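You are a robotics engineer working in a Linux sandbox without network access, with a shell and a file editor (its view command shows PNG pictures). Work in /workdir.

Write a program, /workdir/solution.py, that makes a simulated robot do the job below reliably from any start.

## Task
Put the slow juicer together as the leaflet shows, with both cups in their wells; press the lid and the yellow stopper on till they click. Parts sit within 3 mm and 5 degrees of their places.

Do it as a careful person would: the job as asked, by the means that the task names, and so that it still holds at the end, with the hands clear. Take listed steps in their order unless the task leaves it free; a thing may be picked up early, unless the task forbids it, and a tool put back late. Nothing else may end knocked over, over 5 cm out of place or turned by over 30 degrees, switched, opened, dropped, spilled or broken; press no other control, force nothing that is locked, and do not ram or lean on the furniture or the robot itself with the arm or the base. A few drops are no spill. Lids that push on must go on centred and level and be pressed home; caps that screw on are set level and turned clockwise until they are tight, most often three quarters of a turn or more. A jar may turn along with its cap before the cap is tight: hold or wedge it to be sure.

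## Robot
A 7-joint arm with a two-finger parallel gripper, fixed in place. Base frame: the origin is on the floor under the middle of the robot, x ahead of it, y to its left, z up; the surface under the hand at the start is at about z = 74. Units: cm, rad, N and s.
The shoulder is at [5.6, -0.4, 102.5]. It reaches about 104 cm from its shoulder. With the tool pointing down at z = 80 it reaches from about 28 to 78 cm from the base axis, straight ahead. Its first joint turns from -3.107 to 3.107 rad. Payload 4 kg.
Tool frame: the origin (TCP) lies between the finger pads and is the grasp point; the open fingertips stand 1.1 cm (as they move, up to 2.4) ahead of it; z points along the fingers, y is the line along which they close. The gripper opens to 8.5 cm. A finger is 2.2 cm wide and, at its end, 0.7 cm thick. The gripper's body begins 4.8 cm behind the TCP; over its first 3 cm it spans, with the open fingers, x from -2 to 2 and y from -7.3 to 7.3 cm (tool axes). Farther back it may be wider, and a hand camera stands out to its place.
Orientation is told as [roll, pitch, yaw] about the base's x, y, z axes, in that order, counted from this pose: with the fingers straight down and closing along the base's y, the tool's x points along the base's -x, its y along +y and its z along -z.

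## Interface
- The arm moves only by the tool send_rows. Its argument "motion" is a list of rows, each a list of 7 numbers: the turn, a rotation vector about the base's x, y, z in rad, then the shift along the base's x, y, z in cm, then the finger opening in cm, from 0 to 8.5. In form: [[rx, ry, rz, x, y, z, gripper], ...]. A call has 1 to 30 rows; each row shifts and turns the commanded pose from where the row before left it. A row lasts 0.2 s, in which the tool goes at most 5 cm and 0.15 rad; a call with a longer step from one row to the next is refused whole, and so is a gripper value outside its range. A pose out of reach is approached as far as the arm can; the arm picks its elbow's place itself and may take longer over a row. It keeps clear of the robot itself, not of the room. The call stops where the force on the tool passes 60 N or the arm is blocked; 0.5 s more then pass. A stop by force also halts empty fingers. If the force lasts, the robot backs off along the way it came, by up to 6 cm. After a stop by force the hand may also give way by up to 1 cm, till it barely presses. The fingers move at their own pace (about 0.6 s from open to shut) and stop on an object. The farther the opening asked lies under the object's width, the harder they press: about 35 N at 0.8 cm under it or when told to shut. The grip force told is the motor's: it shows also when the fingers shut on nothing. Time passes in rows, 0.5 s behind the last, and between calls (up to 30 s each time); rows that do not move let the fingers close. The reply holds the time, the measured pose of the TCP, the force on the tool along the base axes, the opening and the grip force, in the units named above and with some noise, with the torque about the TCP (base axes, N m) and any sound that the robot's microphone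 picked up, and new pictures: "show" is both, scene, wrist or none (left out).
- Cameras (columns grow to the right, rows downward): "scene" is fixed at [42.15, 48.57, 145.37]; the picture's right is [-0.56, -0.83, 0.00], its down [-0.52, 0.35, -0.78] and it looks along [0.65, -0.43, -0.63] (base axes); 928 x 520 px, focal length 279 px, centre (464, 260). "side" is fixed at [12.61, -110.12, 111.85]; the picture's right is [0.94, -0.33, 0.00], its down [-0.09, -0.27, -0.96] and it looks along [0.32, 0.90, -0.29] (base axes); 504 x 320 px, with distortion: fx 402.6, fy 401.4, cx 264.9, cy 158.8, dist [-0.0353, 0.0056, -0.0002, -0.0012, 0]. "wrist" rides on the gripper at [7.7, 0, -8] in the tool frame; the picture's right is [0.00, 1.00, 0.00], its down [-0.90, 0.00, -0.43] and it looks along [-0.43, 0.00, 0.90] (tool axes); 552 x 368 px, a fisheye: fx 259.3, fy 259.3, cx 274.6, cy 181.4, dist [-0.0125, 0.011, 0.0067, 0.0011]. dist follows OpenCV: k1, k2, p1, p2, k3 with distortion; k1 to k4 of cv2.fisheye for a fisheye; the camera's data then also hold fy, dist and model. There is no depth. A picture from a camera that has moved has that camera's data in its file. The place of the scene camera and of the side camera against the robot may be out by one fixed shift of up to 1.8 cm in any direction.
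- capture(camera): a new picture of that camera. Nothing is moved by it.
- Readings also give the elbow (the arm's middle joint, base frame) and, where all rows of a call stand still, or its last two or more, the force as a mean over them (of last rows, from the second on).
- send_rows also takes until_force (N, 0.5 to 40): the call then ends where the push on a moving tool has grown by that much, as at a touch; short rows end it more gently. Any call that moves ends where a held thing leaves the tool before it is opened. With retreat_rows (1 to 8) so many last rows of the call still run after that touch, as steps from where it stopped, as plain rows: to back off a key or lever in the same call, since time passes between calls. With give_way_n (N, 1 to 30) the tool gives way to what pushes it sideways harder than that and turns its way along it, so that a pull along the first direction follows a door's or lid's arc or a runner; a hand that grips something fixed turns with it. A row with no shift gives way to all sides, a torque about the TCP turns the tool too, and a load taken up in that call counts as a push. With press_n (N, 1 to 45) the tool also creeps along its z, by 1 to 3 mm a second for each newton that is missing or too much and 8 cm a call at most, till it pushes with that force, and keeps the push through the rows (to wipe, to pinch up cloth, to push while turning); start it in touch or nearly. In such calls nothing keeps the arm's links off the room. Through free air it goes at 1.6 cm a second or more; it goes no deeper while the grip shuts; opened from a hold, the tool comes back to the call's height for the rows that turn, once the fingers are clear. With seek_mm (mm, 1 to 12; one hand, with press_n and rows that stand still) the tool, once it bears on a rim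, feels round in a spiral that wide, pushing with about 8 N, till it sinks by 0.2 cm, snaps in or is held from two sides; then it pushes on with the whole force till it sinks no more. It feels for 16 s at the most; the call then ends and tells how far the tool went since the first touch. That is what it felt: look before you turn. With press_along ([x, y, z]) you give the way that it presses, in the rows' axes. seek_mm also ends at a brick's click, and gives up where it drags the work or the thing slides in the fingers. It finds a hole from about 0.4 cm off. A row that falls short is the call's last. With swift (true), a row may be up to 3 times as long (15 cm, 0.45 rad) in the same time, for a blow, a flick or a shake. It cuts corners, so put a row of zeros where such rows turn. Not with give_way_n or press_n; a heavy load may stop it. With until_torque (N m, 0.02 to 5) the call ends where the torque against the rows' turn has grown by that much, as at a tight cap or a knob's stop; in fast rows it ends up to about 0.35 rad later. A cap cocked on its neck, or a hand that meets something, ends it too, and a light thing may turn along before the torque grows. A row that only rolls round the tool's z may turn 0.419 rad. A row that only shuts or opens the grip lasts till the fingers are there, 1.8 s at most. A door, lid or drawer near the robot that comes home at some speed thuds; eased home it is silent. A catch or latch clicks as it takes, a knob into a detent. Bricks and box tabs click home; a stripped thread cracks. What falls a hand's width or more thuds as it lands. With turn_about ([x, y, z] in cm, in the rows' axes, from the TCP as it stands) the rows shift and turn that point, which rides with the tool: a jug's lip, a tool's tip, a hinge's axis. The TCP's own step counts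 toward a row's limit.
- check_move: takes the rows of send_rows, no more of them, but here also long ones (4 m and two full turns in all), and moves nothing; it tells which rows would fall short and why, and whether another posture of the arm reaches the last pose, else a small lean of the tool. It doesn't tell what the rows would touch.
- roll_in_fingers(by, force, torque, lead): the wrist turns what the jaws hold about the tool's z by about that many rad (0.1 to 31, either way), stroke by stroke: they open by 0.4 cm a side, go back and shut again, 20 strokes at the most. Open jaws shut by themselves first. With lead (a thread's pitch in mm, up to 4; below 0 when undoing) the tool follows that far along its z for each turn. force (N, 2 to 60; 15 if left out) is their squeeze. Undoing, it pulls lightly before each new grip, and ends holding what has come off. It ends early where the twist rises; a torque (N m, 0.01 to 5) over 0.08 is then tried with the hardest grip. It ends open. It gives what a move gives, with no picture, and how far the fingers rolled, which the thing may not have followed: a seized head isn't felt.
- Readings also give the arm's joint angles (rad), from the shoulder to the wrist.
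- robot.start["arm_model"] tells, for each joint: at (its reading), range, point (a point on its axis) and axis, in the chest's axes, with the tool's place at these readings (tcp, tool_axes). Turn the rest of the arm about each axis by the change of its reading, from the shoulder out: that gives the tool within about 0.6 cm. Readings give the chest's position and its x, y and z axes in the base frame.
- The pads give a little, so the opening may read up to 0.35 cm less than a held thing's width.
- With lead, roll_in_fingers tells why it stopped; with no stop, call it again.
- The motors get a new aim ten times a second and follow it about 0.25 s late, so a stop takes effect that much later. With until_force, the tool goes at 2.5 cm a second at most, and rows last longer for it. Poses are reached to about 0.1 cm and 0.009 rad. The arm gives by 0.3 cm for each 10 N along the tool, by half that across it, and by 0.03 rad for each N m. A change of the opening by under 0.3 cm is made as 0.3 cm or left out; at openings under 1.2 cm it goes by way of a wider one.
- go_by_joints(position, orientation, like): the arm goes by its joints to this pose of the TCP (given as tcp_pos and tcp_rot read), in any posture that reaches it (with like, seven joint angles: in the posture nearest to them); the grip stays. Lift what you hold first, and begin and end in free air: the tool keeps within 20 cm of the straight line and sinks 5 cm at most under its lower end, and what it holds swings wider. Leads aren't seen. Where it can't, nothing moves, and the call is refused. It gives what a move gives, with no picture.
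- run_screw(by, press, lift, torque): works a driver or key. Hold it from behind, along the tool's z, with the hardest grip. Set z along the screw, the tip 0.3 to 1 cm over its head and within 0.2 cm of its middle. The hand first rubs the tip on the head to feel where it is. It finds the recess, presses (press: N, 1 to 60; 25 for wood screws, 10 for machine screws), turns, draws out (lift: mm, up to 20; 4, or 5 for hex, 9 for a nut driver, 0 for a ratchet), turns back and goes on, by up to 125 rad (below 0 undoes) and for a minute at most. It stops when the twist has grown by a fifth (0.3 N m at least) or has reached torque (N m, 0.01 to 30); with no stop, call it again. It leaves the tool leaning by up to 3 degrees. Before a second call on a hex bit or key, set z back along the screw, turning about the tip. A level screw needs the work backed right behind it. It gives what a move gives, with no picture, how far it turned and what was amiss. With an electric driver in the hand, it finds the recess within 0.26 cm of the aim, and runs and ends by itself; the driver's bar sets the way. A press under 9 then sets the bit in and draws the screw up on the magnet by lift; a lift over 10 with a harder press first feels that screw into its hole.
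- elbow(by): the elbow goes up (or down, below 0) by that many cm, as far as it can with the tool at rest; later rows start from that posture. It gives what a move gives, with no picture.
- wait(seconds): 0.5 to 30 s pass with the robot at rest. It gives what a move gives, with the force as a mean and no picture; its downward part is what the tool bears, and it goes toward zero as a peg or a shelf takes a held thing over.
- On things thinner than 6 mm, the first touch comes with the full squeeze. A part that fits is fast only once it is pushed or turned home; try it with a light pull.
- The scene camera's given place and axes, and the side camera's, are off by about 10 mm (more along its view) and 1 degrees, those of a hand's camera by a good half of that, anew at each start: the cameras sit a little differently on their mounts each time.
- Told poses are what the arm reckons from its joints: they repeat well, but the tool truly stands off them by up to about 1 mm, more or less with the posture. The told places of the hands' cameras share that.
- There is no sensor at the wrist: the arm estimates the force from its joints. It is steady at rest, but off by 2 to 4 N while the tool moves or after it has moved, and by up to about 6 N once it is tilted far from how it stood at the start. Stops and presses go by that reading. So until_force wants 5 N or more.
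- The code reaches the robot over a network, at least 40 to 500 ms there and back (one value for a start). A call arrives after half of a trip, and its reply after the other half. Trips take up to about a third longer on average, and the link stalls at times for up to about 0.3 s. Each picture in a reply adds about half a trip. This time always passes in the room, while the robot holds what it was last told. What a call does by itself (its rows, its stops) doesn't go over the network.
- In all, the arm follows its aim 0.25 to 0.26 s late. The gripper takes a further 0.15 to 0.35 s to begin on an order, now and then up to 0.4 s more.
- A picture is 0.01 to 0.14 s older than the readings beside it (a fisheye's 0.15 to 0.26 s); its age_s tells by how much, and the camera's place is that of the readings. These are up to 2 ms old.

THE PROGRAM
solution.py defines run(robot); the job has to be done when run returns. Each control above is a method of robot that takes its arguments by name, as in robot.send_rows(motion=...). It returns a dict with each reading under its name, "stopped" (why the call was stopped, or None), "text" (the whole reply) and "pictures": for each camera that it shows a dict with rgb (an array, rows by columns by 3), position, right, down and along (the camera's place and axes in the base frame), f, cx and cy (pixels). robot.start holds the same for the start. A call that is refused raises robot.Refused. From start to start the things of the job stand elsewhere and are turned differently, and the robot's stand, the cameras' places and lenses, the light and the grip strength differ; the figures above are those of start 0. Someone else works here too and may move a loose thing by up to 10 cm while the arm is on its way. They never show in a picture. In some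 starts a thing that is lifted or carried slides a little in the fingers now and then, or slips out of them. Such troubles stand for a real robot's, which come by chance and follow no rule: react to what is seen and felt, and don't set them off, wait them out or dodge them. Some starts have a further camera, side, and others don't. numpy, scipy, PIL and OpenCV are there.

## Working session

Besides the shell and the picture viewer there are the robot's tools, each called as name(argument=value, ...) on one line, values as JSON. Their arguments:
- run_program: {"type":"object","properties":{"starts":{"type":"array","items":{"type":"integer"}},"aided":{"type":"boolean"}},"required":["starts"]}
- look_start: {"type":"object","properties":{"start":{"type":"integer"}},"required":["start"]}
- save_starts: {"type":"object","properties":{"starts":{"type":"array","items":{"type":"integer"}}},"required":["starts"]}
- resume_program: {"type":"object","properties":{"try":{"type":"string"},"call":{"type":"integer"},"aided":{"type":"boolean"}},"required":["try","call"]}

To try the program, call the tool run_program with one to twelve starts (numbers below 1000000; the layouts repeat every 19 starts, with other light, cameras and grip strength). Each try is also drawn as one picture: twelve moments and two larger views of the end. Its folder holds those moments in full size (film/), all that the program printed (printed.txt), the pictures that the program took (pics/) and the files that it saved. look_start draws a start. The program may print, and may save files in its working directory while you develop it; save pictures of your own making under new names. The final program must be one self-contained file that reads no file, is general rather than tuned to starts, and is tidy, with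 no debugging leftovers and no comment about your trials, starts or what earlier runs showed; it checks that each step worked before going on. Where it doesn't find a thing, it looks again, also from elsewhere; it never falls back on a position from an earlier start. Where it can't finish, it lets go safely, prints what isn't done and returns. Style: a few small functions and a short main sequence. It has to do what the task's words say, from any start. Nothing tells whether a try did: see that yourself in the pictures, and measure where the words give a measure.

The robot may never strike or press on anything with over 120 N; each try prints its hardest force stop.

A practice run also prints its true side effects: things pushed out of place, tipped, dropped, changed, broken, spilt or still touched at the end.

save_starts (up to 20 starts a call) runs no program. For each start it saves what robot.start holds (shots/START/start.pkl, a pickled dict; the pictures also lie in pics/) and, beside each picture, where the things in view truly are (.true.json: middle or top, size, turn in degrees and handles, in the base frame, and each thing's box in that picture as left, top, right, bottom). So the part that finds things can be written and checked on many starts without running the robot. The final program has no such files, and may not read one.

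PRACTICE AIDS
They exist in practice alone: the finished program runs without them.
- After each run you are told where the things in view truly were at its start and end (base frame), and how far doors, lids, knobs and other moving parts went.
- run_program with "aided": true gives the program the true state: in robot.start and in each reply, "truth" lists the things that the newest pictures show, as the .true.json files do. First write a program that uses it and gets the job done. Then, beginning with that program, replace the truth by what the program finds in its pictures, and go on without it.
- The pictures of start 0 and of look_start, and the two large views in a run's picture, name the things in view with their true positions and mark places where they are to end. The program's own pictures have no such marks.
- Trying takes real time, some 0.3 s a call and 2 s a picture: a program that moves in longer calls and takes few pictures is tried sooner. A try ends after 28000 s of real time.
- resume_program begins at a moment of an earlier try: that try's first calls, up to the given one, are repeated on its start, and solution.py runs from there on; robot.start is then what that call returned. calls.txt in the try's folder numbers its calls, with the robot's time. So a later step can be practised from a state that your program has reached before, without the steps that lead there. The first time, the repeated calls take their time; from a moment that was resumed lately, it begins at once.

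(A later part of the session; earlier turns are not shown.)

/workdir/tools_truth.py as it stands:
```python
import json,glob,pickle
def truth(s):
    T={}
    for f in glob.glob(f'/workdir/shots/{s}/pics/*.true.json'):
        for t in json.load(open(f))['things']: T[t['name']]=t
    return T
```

View /tmp/w.png

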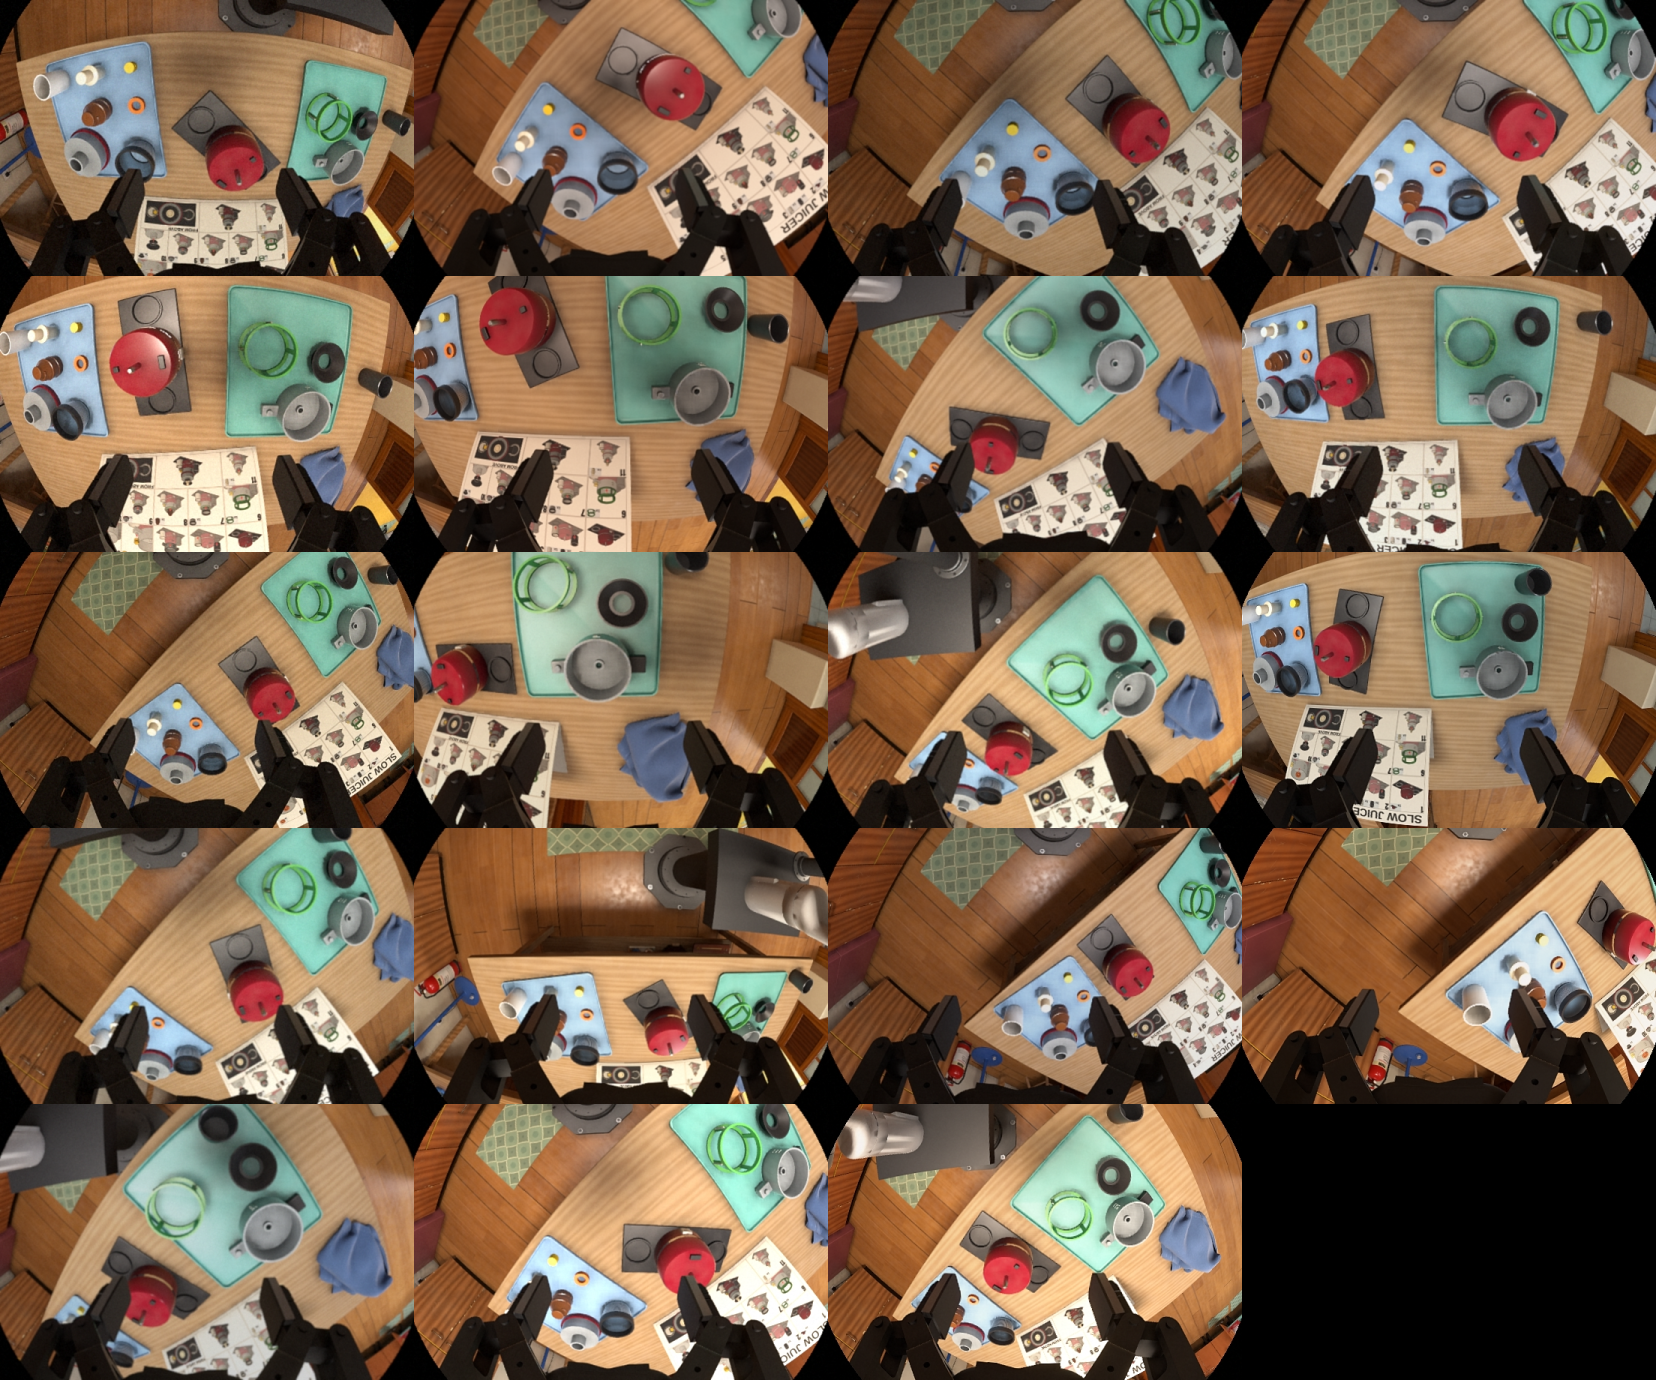

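View /tmp/s.png

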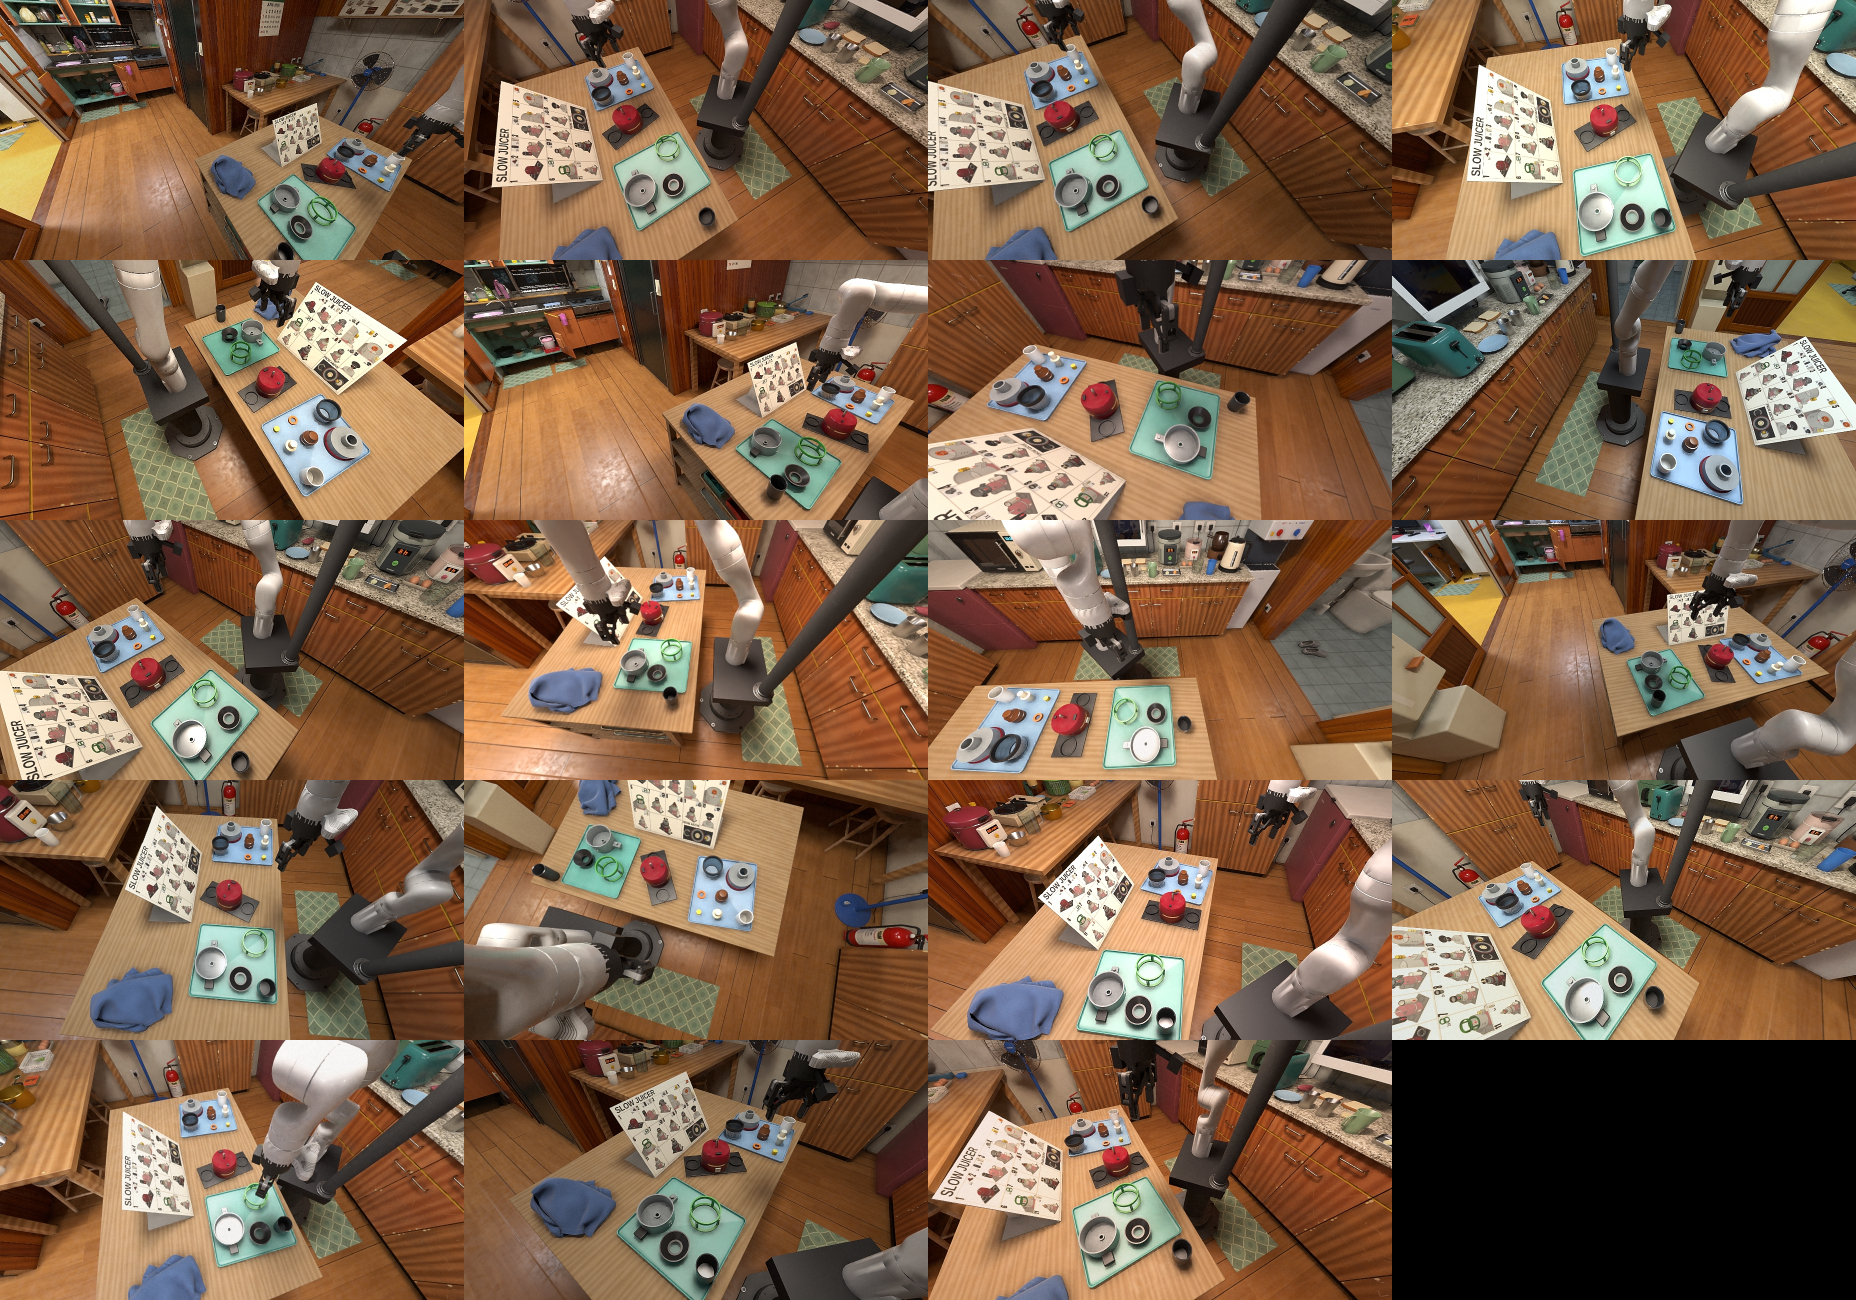

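```bash
cd /workdir; python3 -c "
from tools_truth import *
import numpy as np
names=['juicer motor','juicer bowl','wiper frame','hopper','pulp cup','juice cup','strainer','juicer lid','auger','pusher','seal ring','spout stopper','juicer leaflet']
TT=[truth(s) for s in range(19)]
for n in names:
    print(n)
    print('  '+' | '.join('%d: %s y%s r%.0f'%(s,T[n].get('centre'),T[n].get('yaw'),np.hypot(T[n]['centre'][0]-5.6,T[n]['centre'][1])) if n in T and 'centre' in T[n] else '%d -'%s for s,T in enumerate(TT)))
for s,T in enumerate(TT):
    for n,t in T.items():
        if n not in names and 'tray' not in n or 'size' not in t: print(s,t)
for s in range(19):
    d=pickle.load(open(f'shots/{s}/start.pkl','rb')); p=d['pictures']
    print(s,d['tcp_pos'],d['joint angles'],list(p),p['scene']['position'],p['wrist']['position']-d['tcp_pos'],p['wrist']['cx'],p['wrist']['cy'],p['wrist']['dist'])
"
```

```text
juicer motor
  0: [49.9, -23.8, 80.9] y45.0 r50 | 1: [46.7, 34.3, 80.9] y63.0 r54 | 2: [58.4, 24.7, 80.9] y-130.0 r58 | 3: [51.3, 18.8, 80.9] y-113.0 r49 | 4: [42.4, -23.0, 80.9] y-175.0 r43 | 5: [35.9, -24.5, 80.9] y19.0 r39 | 6: [48.0, 27.0, 80.9] y80.0 r50 | 7: [46.8, -13.5, 80.9] y3.0 r43 | 8: [59.1, 25.2, 80.9] y-141.0 r59 | 9: [53.4, -24.0, 80.9] y-96.0 r53 | 10: [40.4, 28.6, 80.9] y-137.0 r45 | 11: [46.8, -17.0, 80.9] y-17.0 r45 | 12: [53.5, 37.7, 80.9] y22.0 r61 | 13: [44.5, -22.8, 80.9] y-147.0 r45 | 14: [58.3, 13.9, 80.9] y46.0 r55 | 15: [53.1, 28.5, 80.9] y62.0 r55 | 16: [42.5, 29.3, 80.9] y52.0 r47 | 17: [56.6, 29.4, 80.9] y-92.0 r59 | 18: [40.5, 25.4, 80.9] y51.0 r43
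juicer bowl
  0: [53.8, 8.6, 77.4] y-90.0 r49 | 1: [27.1, 61.2, 77.4] y-41.0 r65 | 2: [39.0, 51.2, 77.4] y-45.0 r61 | 3: [33.5, 49.0, 77.4] y-45.0 r56 | 4: [53.8, 8.6, 77.4] y-90.0 r49 | 5: [50.6, 8.9, 77.4] y-87.0 r46 | 6: [28.4, 54.7, 77.4] y-45.0 r59 | 7: [53.8, 23.6, 77.4] y-90.0 r54 | 8: [39.0, 51.2, 77.4] y-45.0 r61 | 9: [53.8, 8.6, 77.4] y-90.0 r49 | 10: [24.9, 58.3, 77.4] y-45.0 r61 | 11: [53.8, 19.3, 77.4] y-86.0 r52 | 12: [35.5, 61.8, 77.4] y-45.0 r69 | 13: [53.8, 8.6, 77.4] y-90.0 r49 | 14: [37.6, 52.0, 77.4] y-36.0 r61 | 15: [31.9, 58.3, 77.4] y-45.0 r64 | 16: [26.9, 54.5, 77.4] y-48.0 r59 | 17: [34.8, 54.7, 77.4] y-45.0 r62 | 18: [29.3, 55.9, 77.4] y-40.0 r61
wiper frame
  0: [40.8, -0.7, 77.3] y-90.0 r35 | 1: [24.1, 41.6, 77.3] y-125.0 r46 | 2: [35.6, 32.6, 77.3] y85.0 r44 | 3: [31.6, 31.5, 77.3] y-59.0 r41 | 4: [40.8, -0.7, 77.3] y-90.0 r35 | 5: [36.4, -1.5, 77.3] y-15.0 r31 | 6: [22.5, 35.9, 77.3] y26.0 r40 | 7: [40.8, 14.3, 77.3] y-90.0 r38 | 8: [34.8, 34.2, 77.3] y58.0 r45 | 9: [37.9, -0.2, 77.3] y-63.0 r32 | 10: [22.3, 42.5, 77.3] y-45.0 r46 | 11: [41.4, 9.2, 77.3] y-86.0 r37 | 12: [30.4, 43.7, 77.3] y-81.0 r50 | 13: [40.8, -0.7, 77.3] y-90.0 r35 | 14: [37.4, 36.0, 77.3] y-36.0 r48 | 15: [29.3, 42.5, 77.3] y-45.0 r49 | 16: [22.8, 36.7, 77.3] y46.0 r41 | 17: [32.1, 38.9, 77.3] y-45.0 r47 | 18: [28.2, 39.9, 77.3] y-40.0 r46
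hopper
  0: [42.3, 13.3, 76.2] y-90.0 r39 | 1: [16.0, 55.6, 76.2] y-41.0 r57 | 2: [27.6, 46.4, 76.2] y-45.0 r51 | 3: [22.1, 44.1, 76.2] y-45.0 r47 | 4: [42.3, 13.3, 76.2] y-90.0 r39 | 5: [33.7, 13.1, 76.2] y81.0 r31 | 6: [17.0, 49.9, 76.2] y-45.0 r51 | 7: [36.5, 27.6, 76.2] y-30.0 r41 | 8: [25.2, 44.6, 76.2] y89.0 r49 | 9: [42.3, 13.3, 76.2] y-90.0 r39 | 10: [13.4, 53.5, 76.2] y-45.0 r54 | 11: [42.0, 23.3, 76.2] y-86.0 r43 | 12: [24.0, 57.0, 76.2] y-45.0 r60 | 13: [42.3, 13.3, 76.2] y-90.0 r39 | 14: [27.0, 45.5, 76.2] y-36.0 r50 | 15: [20.5, 53.5, 76.2] y-45.0 r56 | 16: [15.2, 50.3, 76.2] y-48.0 r51 | 17: [23.3, 49.9, 76.2] y-45.0 r53 | 18: [18.4, 50.0, 76.2] y-40.0 r52
pulp cup
  0: [40.6, 26.9, 78.0] y-128.0 r44 | 1: [0.5, 62.8, 78.0] y-175.0 r63 | 2: [9.8, 48.2, 78.0] y117.0 r48 | 3: [14.0, 39.4, 78.4] y-45.0 r40 | 4: [45.3, 29.1, 78.0] y-119.0 r49 | 5: [35.2, 23.6, 78.0] y-3.0 r38 | 6: [0.0, 52.0, 78.0] y-36.0 r52 | 7: [32.6, 44.4, 78.0] y128.0 r52 | 8: [21.8, 59.1, 78.0] y-58.0 r61 | 9: [33.8, 23.9, 78.0] y178.0 r37 | 10: [8.9, 65.4, 78.0] y-57.0 r65 | 11: [32.9, 25.2, 78.4] y-86.0 r37 | 12: [15.9, 52.4, 78.4] y-45.0 r53 | 13: [30.2, 25.6, 78.0] y-80.0 r36 | 14: [19.6, 39.7, 78.4] y-36.0 r42 | 15: [10.7, 60.1, 78.0] y-82.0 r60 | 16: [8.5, 43.9, 78.4] y113.0 r44 | 17: [15.6, 42.2, 78.4] y8.0 r43 | 18: [2.8, 51.6, 78.0] y-152.0 r52
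juice cup
  0: [31.7, -64.7, 78.4] y-87.0 r70 | 1: [66.5, -4.2, 78.4] y-43.0 r61 | 2: [74.5, -13.2, 78.4] y-44.0 r70 | 3: [71.7, -16.7, 78.4] y-46.0 r68 | 4: [33.1, -60.5, 78.4] y-92.0 r66 | 5: [30.5, -68.2, 78.4] y-89.0 r73 | 6: [70.1, -14.1, 78.4] y-41.0 r66 | 7: [31.9, -47.1, 78.4] y-93.0 r54 | 8: [75.7, -14.4, 78.4] y-54.0 r72 | 9: [34.9, -67.6, 78.4] y-82.0 r74 | 10: [58.0, -6.3, 78.4] y-49.0 r53 | 11: [32.5, -53.2, 78.4] y-93.0 r60 | 12: [74.9, -7.3, 78.4] y-46.0 r70 | 13: [36.0, -65.8, 78.4] y-82.0 r72 | 14: [74.9, -16.6, 78.4] y-51.0 r71 | 15: [70.1, -9.3, 78.4] y-46.0 r65 | 16: [67.4, -13.0, 78.4] y-51.0 r63 | 17: [73.1, -13.1, 78.4] y-41.0 r69 | 18: [62.4, -8.3, 78.4] y-51.0 r57
strainer
  0: [51.3, -45.4, 77.8] y69.0 r64 | 1: [67.0, 24.4, 77.8] y75.0 r66 | 2: [75.2, 13.9, 77.8] y141.0 r71 | 3: [71.0, 10.1, 77.8] y140.0 r66 | 4: [54.9, -45.6, 77.8] y81.0 r67 | 5: [50.8, -48.6, 77.8] y23.0 r66 | 6: [71.4, 12.6, 77.8] y-41.0 r67 | 7: [50.6, -29.7, 77.8] y-175.0 r54 | 8: [82.8, 11.3, 77.8] y-54.0 r78 | 9: [55.6, -47.2, 77.8] y137.0 r69 | 10: [62.1, 20.0, 77.8] y117.0 r60 | 11: [54.2, -37.7, 77.8] y-93.0 r62 | 12: [80.8, 20.9, 77.8] y-127.0 r78 | 13: [54.6, -46.6, 77.8] y-82.0 r68 | 14: [80.7, 9.5, 77.8] y-51.0 r76 | 15: [71.4, 15.7, 77.8] y-158.0 r68 | 16: [73.5, 13.0, 77.8] y-51.0 r69 | 17: [75.1, 14.8, 77.8] y133.0 r71 | 18: [68.3, 20.7, 77.8] y98.0 r66
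juicer lid
  0: [51.0, -60.9, 78.3] y-87.0 r76 | 1: [77.6, 12.2, 78.3] y-43.0 r73 | 2: [85.9, 2.9, 78.3] y-44.0 r80 | 3: [83.7, -1.0, 78.3] y-46.0 r78 | 4: [52.7, -58.2, 78.3] y-92.0 r75 | 5: [50.0, -65.0, 78.3] y-89.0 r79 | 6: [81.7, 2.5, 78.3] y-35.0 r76 | 7: [51.5, -45.0, 78.3] y-93.0 r64 | 8: [89.6, -0.5, 78.3] y-54.0 r84 | 9: [53.8, -61.8, 78.3] y-82.0 r78 | 10: [70.8, 8.7, 78.3] y-49.0 r66 | 11: [52.1, -51.1, 78.3] y-93.0 r69 | 12: [86.8, 8.4, 78.3] y-46.0 r82 | 13: [54.9, -60.2, 78.3] y-82.0 r78 | 14: [88.1, -2.0, 78.3] y-51.0 r83 | 15: [82.0, 6.4, 78.3] y-46.0 r77 | 16: [80.7, 1.5, 78.3] y-51.0 r75 | 17: [83.8, 3.5, 78.3] y-41.0 r78 | 18: [75.6, 6.3, 78.3] y-51.0 r70
auger
  0: [39.7, -53.9, 78.1] y-87.0 r64 | 1: [64.6, 9.2, 78.1] y-43.0 r60 | 2: [72.9, 0.2, 78.1] y-44.0 r67 | 3: [70.6, -3.2, 78.1] y-46.0 r65 | 4: [42.0, -50.3, 78.1] y-92.0 r62 | 5: [38.9, -57.6, 78.1] y-89.0 r67 | 6: [67.7, -0.8, 78.1] y-41.0 r62 | 7: [40.9, -37.0, 78.1] y-93.0 r51 | 8: [76.3, -0.9, 78.1] y-54.0 r71 | 9: [41.8, -56.0, 78.1] y-82.0 r67 | 10: [57.6, 7.2, 78.1] y-49.0 r52 | 11: [41.4, -43.1, 78.1] y-93.0 r56 | 12: [73.7, 6.1, 78.1] y-46.0 r68 | 13: [43.0, -54.3, 78.1] y-82.0 r66 | 14: [74.8, -3.1, 78.1] y-51.0 r69 | 15: [68.9, 4.1, 78.1] y-46.0 r63 | 16: [67.5, 0.5, 78.1] y-51.0 r62 | 17: [70.9, 0.2, 78.1] y-41.0 r65 | 18: [62.3, 5.2, 78.1] y-51.0 r57
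pusher
  0: [31.2, -53.2, 78.5] y-87.0 r59 | 1: [58.1, 3.7, 78.5] y-43.0 r53 | 2: [66.2, -5.1, 78.5] y-44.0 r61 | 3: [63.7, -8.4, 78.5] y-46.0 r59 | 4: [33.5, -49.0, 78.5] y-92.0 r56 | 5: [30.4, -56.7, 78.5] y-89.0 r62 | 6: [61.4, -6.6, 78.5] y-41.0 r56 | 7: [32.4, -35.6, 78.5] y-93.0 r45 | 8: [68.9, -5.2, 78.5] y-54.0 r64 | 9: [33.2, -56.3, 78.5] y-82.0 r63 | 10: [50.5, 2.4, 78.5] y-49.0 r45 | 11: [33.0, -41.7, 78.5] y-93.0 r50 | 12: [66.9, 0.9, 78.5] y-46.0 r61 | 13: [34.5, -54.4, 78.5] y-82.0 r62 | 14: [67.6, -7.7, 78.5] y-51.0 r62 | 15: [62.1, -1.1, 78.5] y-46.0 r57 | 16: [60.2, -4.0, 78.5] y-51.0 r55 | 17: [64.5, -5.5, 78.5] y-41.0 r59 | 18: [55.1, 0.6, 78.5] y-51.0 r50
seal ring
  0: [39.3, -44.9, 74.9] y-87.0 r56 | 1: [58.0, 15.4, 74.9] y-43.0 r55 | 2: [66.5, 6.5, 74.9] y-44.0 r61 | 3: [64.3, 3.3, 74.9] y-46.0 r59 | 4: [42.3, -41.4, 74.9] y-92.0 r55 | 5: [38.8, -48.6, 74.9] y-89.0 r59 | 6: [60.9, 5.1, 74.9] y-41.0 r56 | 7: [41.3, -28.0, 74.9] y-93.0 r45 | 8: [71.0, 6.3, 74.9] y-54.0 r66 | 9: [40.5, -47.1, 74.9] y-82.0 r59 | 10: [51.8, 14.1, 74.9] y-49.0 r48 | 11: [41.9, -34.1, 74.9] y-93.0 r50 | 12: [67.5, 12.6, 74.9] y-46.0 r63 | 13: [41.8, -45.4, 74.9] y-82.0 r58 | 14: [69.1, 3.9, 74.9] y-51.0 r64 | 15: [62.6, 10.6, 74.9] y-46.0 r58 | 16: [61.8, 7.5, 74.9] y-51.0 r57 | 17: [64.1, 6.1, 74.9] y-41.0 r59 | 18: [56.6, 12.1, 74.9] y-51.0 r52
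spout stopper
  0: [30.8, -45.2, 75.4] y-87.0 r52 | 1: [52.2, 9.2, 75.4] y-43.0 r47 | 2: [60.5, 0.4, 75.4] y-44.0 r55 | 3: [58.2, -2.6, 75.4] y-46.0 r53 | 4: [33.8, -41.0, 75.4] y-92.0 r50 | 5: [30.3, -48.7, 75.4] y-89.0 r55 | 6: [55.4, -1.3, 75.4] y-41.0 r50 | 7: [32.8, -27.6, 75.4] y-93.0 r39 | 8: [64.1, 1.3, 75.4] y-54.0 r59 | 9: [32.1, -48.3, 75.4] y-82.0 r55 | 10: [45.3, 8.5, 75.4] y-49.0 r41 | 11: [33.4, -33.7, 75.4] y-93.0 r44 | 12: [61.4, 6.7, 75.4] y-46.0 r56 | 13: [33.4, -46.5, 75.4] y-82.0 r54 | 14: [62.6, -1.5, 75.4] y-51.0 r57 | 15: [56.5, 4.6, 75.4] y-46.0 r51 | 16: [55.2, 2.2, 75.4] y-51.0 r50 | 17: [58.5, -0.3, 75.4] y-41.0 r53 | 18: [50.0, 6.8, 75.4] y-51.0 r45
juicer leaflet
  0 - | 1: [67.1, 53.9, 87.3] y-46.0 r82 | 2 - | 3 - | 4: [75.9, -20.4, 87.3] y-85.0 r73 | 5: [71.8, -25.4, 87.3] y-91.0 r71 | 6 - | 7 - | 8 - | 9 - | 10 - | 11 - | 12 - | 13 - | 14 - | 15 - | 16 - | 17 - | 18 -
9 {'name': 'blue shorts', 'centre': [81.1, 22.8, 77.3], 'corners': [[91.6, 17.3, 74.1], [88.5, 32.1, 77.4], [66.2, 26.6, 74.2], [68.7, 14.7, 74.3]], 'top_z': 85.5, 'own_corners': [[82.1, 27.4, 74.1], [69.2, 26.5, 74.1], [69.3, 16.0, 74.6], [84.1, 13.5, 74.2]], 'lies_open': 0.18, 'neck': [73.5, 20.8, 74.1], 'box': [128, 295, 277, 387]}
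0 [35.14, -29.67, 106.11] [-0.791, 0.258, 0.01, 1.508, -0.003, 1.375, -2.34] ['scene', 'wrist', 'side'] [ 42.15  48.57 145.37] [-7.76 -0.02  8.02] 274.6 181.4 [-0.0125  0.011   0.0067  0.0011]
1 [48.46, 24.63, 106.2] [0.281, 0.471, -0.408, 1.232, 0.183, 1.475, 2.473] ['scene', 'wrist', 'side'] [  5.45  63.48 144.54] [-7.73  0.    8.01] 274.6 181.4 [-0.0125  0.011   0.0067  0.0011]
2 [53.28, 4.15, 103.46] [-0.532, 0.663, -1.169, 1.349, 0.604, 1.51, 2.555] ['scene', 'wrist', 'side'] [  5.41  48.61 144.47] [-7.69  0.    8.01] 274.6 181.4 [-0.0125  0.011   0.0067  0.0011]
3 [45.63, 5.48, 104.35] [-0.627, 0.431, -1.119, 1.576, 0.393, 1.382, 2.613] ['scene', 'wrist', 'side'] [ 22.84  48.7  144.51] [-7.63 -0.03  8.01] 274.6 181.4 [-0.0125  0.011   0.0067  0.0011]
4 [44.33, -12.31, 106.1] [0.012, 0.23, 0.421, 1.562, -0.096, 1.37, -2.724] ['scene', 'wrist', 'side'] [  5.79 -48.59 144.55] [-7.71  0.    7.99] 274.6 181.4 [-0.0125  0.011   0.0067  0.0011]
5 [45.55, -6.34, 104.52] [2.066, -0.815, 1.377, 1.623, 0.801, 1.672, 2.473] ['scene', 'wrist', 'side'] [ 24.15  63.45 145.46] [-7.71  0.05  8.01] 274.6 181.4 [-0.0125  0.011   0.0067  0.0011]
6 [28.12, 36.74, 108.71] [1.031, 0.279, 0.009, 1.396, -0.003, 1.466, 2.119] ['scene', 'wrist', 'side'] [ 39.19  63.44 128.54] [-7.68 -0.06  8.02] 274.6 181.4 [-0.0125  0.011   0.0067  0.0011]
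7 [44.95, 9.82, 109.99] [-0.539, 0.435, -1.216, 1.419, 0.405, 1.564, 2.494] ['scene', 'wrist', 'side'] [ 21.52 -63.09 144.78] [-7.72 -0.02  7.99] 274.6 181.4 [-0.0125  0.011   0.0067  0.0011]
8 [45.22, 8.1, 112.44] [-0.56, 0.41, -1.185, 1.346, 0.377, 1.632, 2.571] ['scene', 'wrist', 'side'] [ 21.94  63.07 144.65] [-7.66 -0.01  8.02] 274.6 181.4 [-0.0125  0.011   0.0067  0.0011]
9 [49.11, 12.17, 103.91] [-0.382, 0.567, -1.115, 1.433, 0.506, 1.452, 2.414] ['scene', 'wrist', 'side'] [ 22.13  48.11 144.72] [-7.7   0.    8.03] 274.6 181.4 [-0.0125  0.011   0.0067  0.0011]
10 [13.44, 35.15, 108.81] [1.356, 0.115, -0.002, 1.6, 0.0, 1.426, 1.782] ['scene', 'wrist', 'side'] [ 20.64  63.72 144.71] [-7.7   0.02  7.99] 274.6 181.4 [-0.0125  0.011   0.0067  0.0011]
11 [45.4, 7.4, 112.01] [-0.562, 0.389, -1.134, 1.361, 0.351, 1.606, 2.613] ['scene', 'wrist', 'side'] [  7.12  49.41 144.87] [-7.68  0.    8.  ] 274.6 181.4 [-0.0125  0.011   0.0067  0.0011]
12 [37.45, 26.68, 107.48] [0.531, 0.255, -0.225, 1.477, 0.056, 1.417, 2.384] ['scene', 'wrist', 'side'] [ 23.15  64.01 144.5 ] [-7.69 -0.02  8.04] 274.6 181.4 [-0.0125  0.011   0.0067  0.0011]
13 [12.78, -35.38, 109.08] [-1.374, 0.115, 0.012, 1.59, -0.002, 1.436, -1.756] ['scene', 'wrist', 'side'] [ 22.64 -49.82 144.1 ] [-7.71  0.01  8.04] 274.6 181.4 [-0.0125  0.011   0.0067  0.0011]
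14 [44.55, -11.49, 112.45] [-0.017, 0.211, 0.361, 1.379, -0.073, 1.566, -2.77] ['scene', 'wrist', 'side'] [  6.89  48.95 144.84] [-7.68 -0.02  7.98] 274.6 181.4 [-0.0125  0.011   0.0067  0.0011]
15 [52.1, -15.45, 103.0] [0.112, 0.492, 0.723, 1.363, -0.323, 1.403, -2.538] ['scene', 'wrist', 'side'] [ 21.81  63.01 128.81] [-7.72  0.    7.97] 274.6 181.4 [-0.0125  0.011   0.0067  0.0011]
16 [20.98, 41.29, 103.1] [1.22, 0.328, 0.002, 1.508, 0.0, 1.304, 1.923] ['scene', 'wrist', 'side'] [ 22.74  63.55 144.46] [-7.73 -0.01  8.01] 274.6 181.4 [-0.0125  0.011   0.0067  0.0011]
17 [43.27, 15.43, 104.99] [-0.335, 0.41, -1.058, 1.55, 0.36, 1.395, 2.389] ['scene', 'wrist', 'side'] [  7.17  49.61 128.96] [-7.65  0.    8.04] 274.6 181.4 [-0.0125  0.011   0.0067  0.0011]
18 [21.77, 30.65, 111.46] [1.079, 0.073, -0.014, 1.562, 0.0, 1.506, 2.051] ['scene', 'wrist', 'side'] [  5.77  62.96 128.95] [-7.71 -0.04  8.  ] 274.6 181.4 [-0.0125  0.011   0.0067  0.0011]
```

```bash
mkdir -p /workdir/dev; cd /workdir; cat > dev/lib0.py <<'E'
import numpy as np, pickle, json
from scipy.spatial.transform import Rotation as Rot
R0=np.diag([-1.,1,-1])
def rz(a): return Rot.from_rotvec([0,0,a]).as_matrix()
def ry(a): return Rot.from_rotvec([0,a,0]).as_matrix()
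def rx(a): return Rot.from_rotvec([a,0,0]).as_matrix()
class Arm:
    def __init__(s,robot):
        s.r=robot; s.note(robot.start); s.g=8.5; s.shots=[]; s.truth={}
        s.note(robot.start)
    def note(s,o):
        s.o=o; s.p=np.array(o['tcp_pos'],float); s.R=Rot.from_euler('xyz',o['tcp_rot']).as_matrix()@R0
        if 'truth' in o and hasattr(s,'truth'):
            tr=o['truth']
            if isinstance(tr,dict): tr=tr.get('things',tr)
            for t in tr: s.truth[t['name']]=t
        return o
    def move(s,p=None,R=None,g=None,step=4.,show='none',**kw):
        p=s.p if p is None else np.array(p,float); R=s.R if R is None else R
        if g is not None: s.g=g
        rv=Rot.from_matrix(R@s.R.T).as_rotvec(); d=p-s.p
        n=max(1,int(np.ceil(max(np.linalg.norm(d)/step,np.linalg.norm(rv)/0.14))))
        rows=[[*map(float,rv/n),*map(float,d/n),float(s.g)]]*n
        while rows:
            o=s.note(s.r.send_rows(motion=rows[:30],show=show,**kw)); rows=rows[30:]
            if o['stopped']: print('STOP',o['stopped']); break
        return o
    def snap(s,tag,cam='wrist'):
        o=s.r.capture(camera=cam); p=o['pictures'][cam]
        if 'truth' in o:
            tr=o['truth']
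            if isinstance(tr,dict): tr=tr.get('things',tr)
            for t in tr: s.truth[t['name']]=t
        s.shots.append(dict(tag=tag,pic=p,p=s.p.copy(),R=s.R.copy(),truth=dict(s.truth),q=s.o['joint angles']))
        return p
    def save(s): pickle.dump(s.shots,open('shots.pkl','wb'))
CAM=np.array([7.7,0,-8]); ALONG=np.array([-0.431,0,0.902])
def view(target,dist,yaw,off):
    "camera looks at target from dist, its axis off rad from straight down, heading yaw"
    R=rz(yaw)@ry(-(off-0.4456))@R0
    c=np.array(target,float)-dist*(R@ALONG)
    return c-R@CAM,R
E
cat dev/lib0.py > solution.py; cat >> solution.py <<'E'
def run(robot):
    a=Arm(robot)
    print(robot.start.get('truth'))
    c=np.array([75.9,-20.4,87.3]); yaw=np.radians(5)
    u=rz(yaw)@[0,1,0]; up=rz(yaw)@[np.sin(0.5),0,np.cos(0.5)]
    p,R=view(c,32,yaw,1.0); o=a.move(p,R); print(o['text']); robot.wait(seconds=0.5); a.snap('all')
    for j in (7,-1,-8):
        for i in (14,7,0,-7,-14):
            p,R=view(c+u*i+up*j,17.5 if j>-5 else 18.5,yaw,1.0 if j>-5 else 0.8); o=a.move(p,R); robot.wait(seconds=0.5); a.snap(f'l{i}_{j}')
            print(p,o['tcp_pos'],o['joint angles'])
    a.move(a.p+[-5,0,10])
    print(o['text'])
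    a.save()
E
```

```text
(no output)
```

run_program(starts=[4], aided=true)

```text
start 4: the program ran to its end; ended at 48 s after 49 calls; force stops 0; side effects: none; picture: runs/003_start4/film.png
truly, at the start (base frame, cm): juicer motor middle [42.4, -23.0, 80.9], turned -175.0 degrees; juice cup middle [33.1, -60.5, 78.4], turned -92.0 degrees; pulp cup middle [45.3, 29.1, 78.0], turned -119.0 degrees; juicer bowl middle [53.8, 8.6, 77.4], turned -90.0 degrees; seal ring middle [42.3, -41.4, 74.9], turned -92.0 degrees; wiper frame middle [40.8, -0.7, 77.3], turned -90.0 degrees; strainer middle [54.9, -45.6, 77.8], turned 81.0 degrees; auger middle [42.0, -50.3, 78.1], turned -92.0 degrees; hopper middle [42.3, 13.3, 76.2], turned -90.0 degrees; pusher middle [33.5, -49.0, 78.5], turned -92.0 degrees; juicer lid middle [52.7, -58.2, 78.3], turned -92.0 degrees; spout stopper middle [33.8, -41.0, 75.4], turned -92.0 degrees; teal draining tray middle [44.8, 6.3, 74.6], turned -90.0 degrees; juicer leaflet middle [75.9, -20.4, 87.3], turned -85.0 degrees
truly, at the end (base frame, cm): juicer motor middle [42.4, -23.0, 80.9], turned -175.0 degrees; juice cup middle [33.1, -60.5, 78.4], turned -92.0 degrees; pulp cup middle [45.3, 29.1, 78.0], turned -119.0 degrees; juicer bowl middle [53.8, 8.6, 77.4], turned -90.0 degrees; seal ring middle [42.3, -41.4, 74.9], turned -92.0 degrees; wiper frame middle [40.8, -0.7, 77.3], turned -90.0 degrees; strainer middle [54.9, -45.6, 77.8], turned 81.0 degrees; auger middle [42.0, -50.3, 78.1], turned -92.0 degrees; hopper middle [42.3, 13.3, 76.2], turned -90.0 degrees; pusher middle [33.5, -49.0, 78.5], turned -92.0 degrees; juicer lid middle [52.7, -58.2, 78.3], turned -92.0 degrees; spout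 stopper middle [33.8, -41.0, 75.4], turned -92.0 degrees; juicer leaflet middle [75.9, -20.4, 87.3], turned -85.0 degrees; blue draining tray middle [44.9, -51.5, 74.6], turned -92.0 degrees
t_torque: [-0.35, -0.11, -0.13]
gripper_width: 8.51
gripper_force: 0.0
joint angles: [-0.34, 0.391, 0.307, 1.625, -0.653, 0.806, -2.068]
elbow: [21.09, -5.88, 141.31]
joints allow a turn about the tool's z of: [1.222, -6.283]
chest position: [-0.02, 0.02, 102.49]
chest axes: [[1.0, 0.0, 0.0], [0.0, 1.0, 0.0], [0.0, 0.0, 1.0]]
[ 74.07373962  -6.50629935 100.14492626] [74.08, -6.44, 100.0] [0.075, 0.592, 0.384, 1.377, -0.545, 0.719, -2.541]
[ 74.68382982 -13.47966224 100.14492626] [74.76, -13.47, 100.3] [-0.096, 0.639, 0.344, 1.276, -0.6, 0.81, -2.407]
[ 75.29392002 -20.45302513 100.14492626] [75.21, -20.41, 100.08] [-0.229, 0.705, 0.332, 1.154, -0.63, 0.895, -2.318]
[ 75.90401022 -27.42638801 100.14492626] [75.95, -27.44, 100.19] [-0.354, 0.801, 0.332, 0.958, -0.648, 1.016, -2.286]
[ 76.51410042 -34.3997509  100.14492626] [76.53, -34.44, 100.07] [-0.487, 0.93, 0.319, 0.698, -0.674, 1.159, -2.274]
[70.25293018 -6.84057687 93.12426577] [70.27, -6.9, 93.16] [0.007, 0.586, 0.281, 1.614, -0.653, 0.499, -2.353]
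[ 70.86302038 -13.81393975  93.12426577] [70.9, -13.83, 93.1] [-0.161, 0.63, 0.243, 1.531, -0.693, 0.576, -2.22]
[ 71.47311058 -20.78730264  93.12426577] [71.4, -20.83, 93.11] [-0.288, 0.693, 0.243, 1.403, -0.702, 0.684, -2.149]
[ 72.08320078 -27.76066553  93.12426577] [72.11, -27.71, 93.14] [-0.419, 0.771, 0.215, 1.246, -0.688, 0.78, -2.096]
[ 72.69329098 -34.73402841  93.12426577] [72.79, -34.66, 93.29] [-0.522, 0.876, 0.23, 1.025, -0.686, 0.922, -2.089]
[67.60032475 -7.07264977 88.33157272] [67.52, -7.14, 88.08] [0.061, 0.681, 0.367, 1.545, -0.539, 0.665, -2.487]
[ 68.21041495 -14.04601266  88.33157272] [68.25, -13.96, 88.49] [-0.082, 0.716, 0.349, 1.452, -0.555, 0.74, -2.37]
[ 68.82050514 -21.01937554  88.33157272] [68.78, -20.97, 88.29] [-0.215, 0.778, 0.344, 1.33, -0.571, 0.822, -2.283]
[ 69.43059534 -27.99273843  88.33157272] [69.46, -27.99, 88.29] [-0.342, 0.86, 0.339, 1.155, -0.581, 0.934, -2.22]
[ 70.04068554 -34.96610132  88.33157272] [69.99, -34.97, 88.35] [-0.459, 0.962, 0.342, 0.934, -0.586, 1.061, -2.194]
t: 45.3
tcp_pos: [69.99, -34.97, 88.35]
tcp_rot: [-0.002, -0.353, 0.087]
contact_force: [0.1, 1.3, -3.1]
wrist_torque: [-0.24, -0.14, -0.05]
gripper_width: 8.51
gripper_force: 0.0
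joint angles: [-0.459, 0.962, 0.342, 0.934, -0.586, 1.061, -2.194]
elbow: [36.78, -15.9, 126.4]
joints allow a turn about the tool's z of: [0.873, -5.934]
chest position: [-0.02, 0.02, 102.49]
chest axes: [[1.0, -0.0001, 0.0], [0.0001, 1.0, 0.0], [0.0, 0.0, 1.0]]
```

```bash
cd /workdir; ls runs/003_start4 runs/003_start4/pics | head -30; head -c 1500 runs/003_start4/printed.txt; cat > dev/vis.py <<'E'
import numpy as np, cv2, pickle
def project(pic,P):
    P=np.asarray(P,float)-pic['position']
    x,y,z=P@pic['right'],P@pic['down'],P@pic['along']
    if pic.get('model')=='fisheye':
        r=np.hypot(x,y)+1e-12; th=np.arctan2(r,z); k=pic['dist']; t2=th*th
        d=th*(1+t2*(k[0]+t2*(k[1]+t2*(k[2]+t2*k[3]))))/r
        return np.stack([pic['cx']+pic['f']*x*d,pic['cy']+pic['fy']*y*d],-1)
    return np.stack([pic['cx']+pic['f']*x/z,pic['cy']+pic['f']*y/z],-1)
def rect(pic,o,u,v,w,h,s,interp=cv2.INTER_CUBIC):
    a=(np.arange(int(w*s))-w*s/2+.5)/s; b=(np.arange(int(h*s))-h*s/2+.5)/s
    P=np.asarray(o)+a[None,:,None]*np.asarray(u)+b[:,None,None]*np.asarray(v)
    m=project(pic,P).astype(np.float32)
    return cv2.remap(pic['rgb'],m[...,0],m[...,1],interp)
def montage(ims,n,path):
    ims=list(ims)
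    while len(ims)%n: ims.append(ims[0]*0)
    cv2.imwrite(path,np.vstack([np.hstack(ims[i:i+n]) for i in range(0,len(ims),n)])[...,::-1])
def label(im,t):
    im=np.ascontiguousarray(im); cv2.putText(im,str(t),(4,14),0,0.5,(0,0,0),3); cv2.putText(im,str(t),(4,14),0,0.5,(255,255,0),1); return im
E
python3 -c "
import sys; sys.path.insert(0,'dev')
from vis import *
S=pickle.load(open('runs/003_start4/shots.pkl','rb'))
montage([s['pic']['rgb'][::-1,::-1] for s in S],4,'/tmp/a.png')
"
```

```text
runs/003_start4:
calls.txt
film
film.png
pics
printed.txt
shots.pkl
solution.py

runs/003_start4/pics:
000_scene.json
000_scene.png
000_side.json
000_side.png
000_wrist.json
000_wrist.png
003_wrist.json
003_wrist.png
007_wrist.json
007_wrist.png
010_wrist.json
010_wrist.png
013_wrist.json
013_wrist.png
017_wrist.json
017_wrist.png
021_wrist.json
021_wrist.png
024_wrist.json
024_wrist.png
[{'name': 'juicer motor', 'centre': [42.4, -23.0, 80.9], 'size': [26.4, 12.4, 13.9], 'yaw': -175.0, 'tilt': 0, 'foot_top_z': [74.0, 87.9]}, {'name': 'juice cup', 'centre': [33.1, -60.5, 78.4], 'size': [5.8, 5.7, 8.0], 'yaw': -92.0, 'tilt': 0, 'foot_top_z': [74.4, 82.4]}, {'name': 'pulp cup', 'centre': [45.3, 29.1, 78.0], 'size': [5.8, 5.7, 8.0], 'yaw': -119.0, 'tilt': 0, 'foot_top_z': [74.0, 82.0]}, {'name': 'juicer bowl', 'centre': [53.8, 8.6, 77.4], 'size': [18.4, 11.8, 6.0], 'yaw': -90.0, 'tilt': 0, 'foot_top_z': [74.4, 80.4]}, {'name': 'seal ring', 'centre': [42.3, -41.4, 74.9], 'size': [3.8, 3.8, 1.1], 'yaw': -92.0, 'tilt': 0, 'foot_top_z': [74.4, 75.5]}, {'name': 'wiper frame', 'centre': [40.8, -0.7, 77.3], 'size': [10.8, 10.8, 5.8], 'yaw': -90.0, 'tilt': 0, 'foot_top_z': [74.4, 80.2]}, {'name': 'strainer', 'centre': [54.9, -45.6, 77.8], 'size': [9.1, 9.1, 6.9], 'yaw': 81.0, 'tilt': 0, 'foot_top_z':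 [74.4, 81.3]}, {'name': 'auger', 'centre': [42.0, -50.3, 78.1], 'size': [5.4, 5.4, 7.4], 'yaw': -92.0, 'tilt': 0, 'foot_top_z': [74.4, 81.8]}, {'name': 'hopper', 'centre': [42.3, 13.3, 76.2], 'size': [8.8, 8.8, 3.6], 'yaw': -90.0, 'tilt': 0, 'foot_top_z': [74.4, 78.0]}, {'name': 'pusher', 'centre': [33.5, -49.0, 78.5], 'size': [4.2, 4.2, 8.2], 'yaw': -92.0, 'tilt': 0, 'foot_top_z': [74.4, 82.6]}, {'name': 'juicer lid', 'centre': [52.7, -58.2, 78.3], 'size': [12.8, 12.8, 7.8], 'yaw': -92.0, 'tilt': 0, 'foot_top_z': [74.4, 82.2]}, {'name': 'spout stopper', 'centre': [33.8, -41
```

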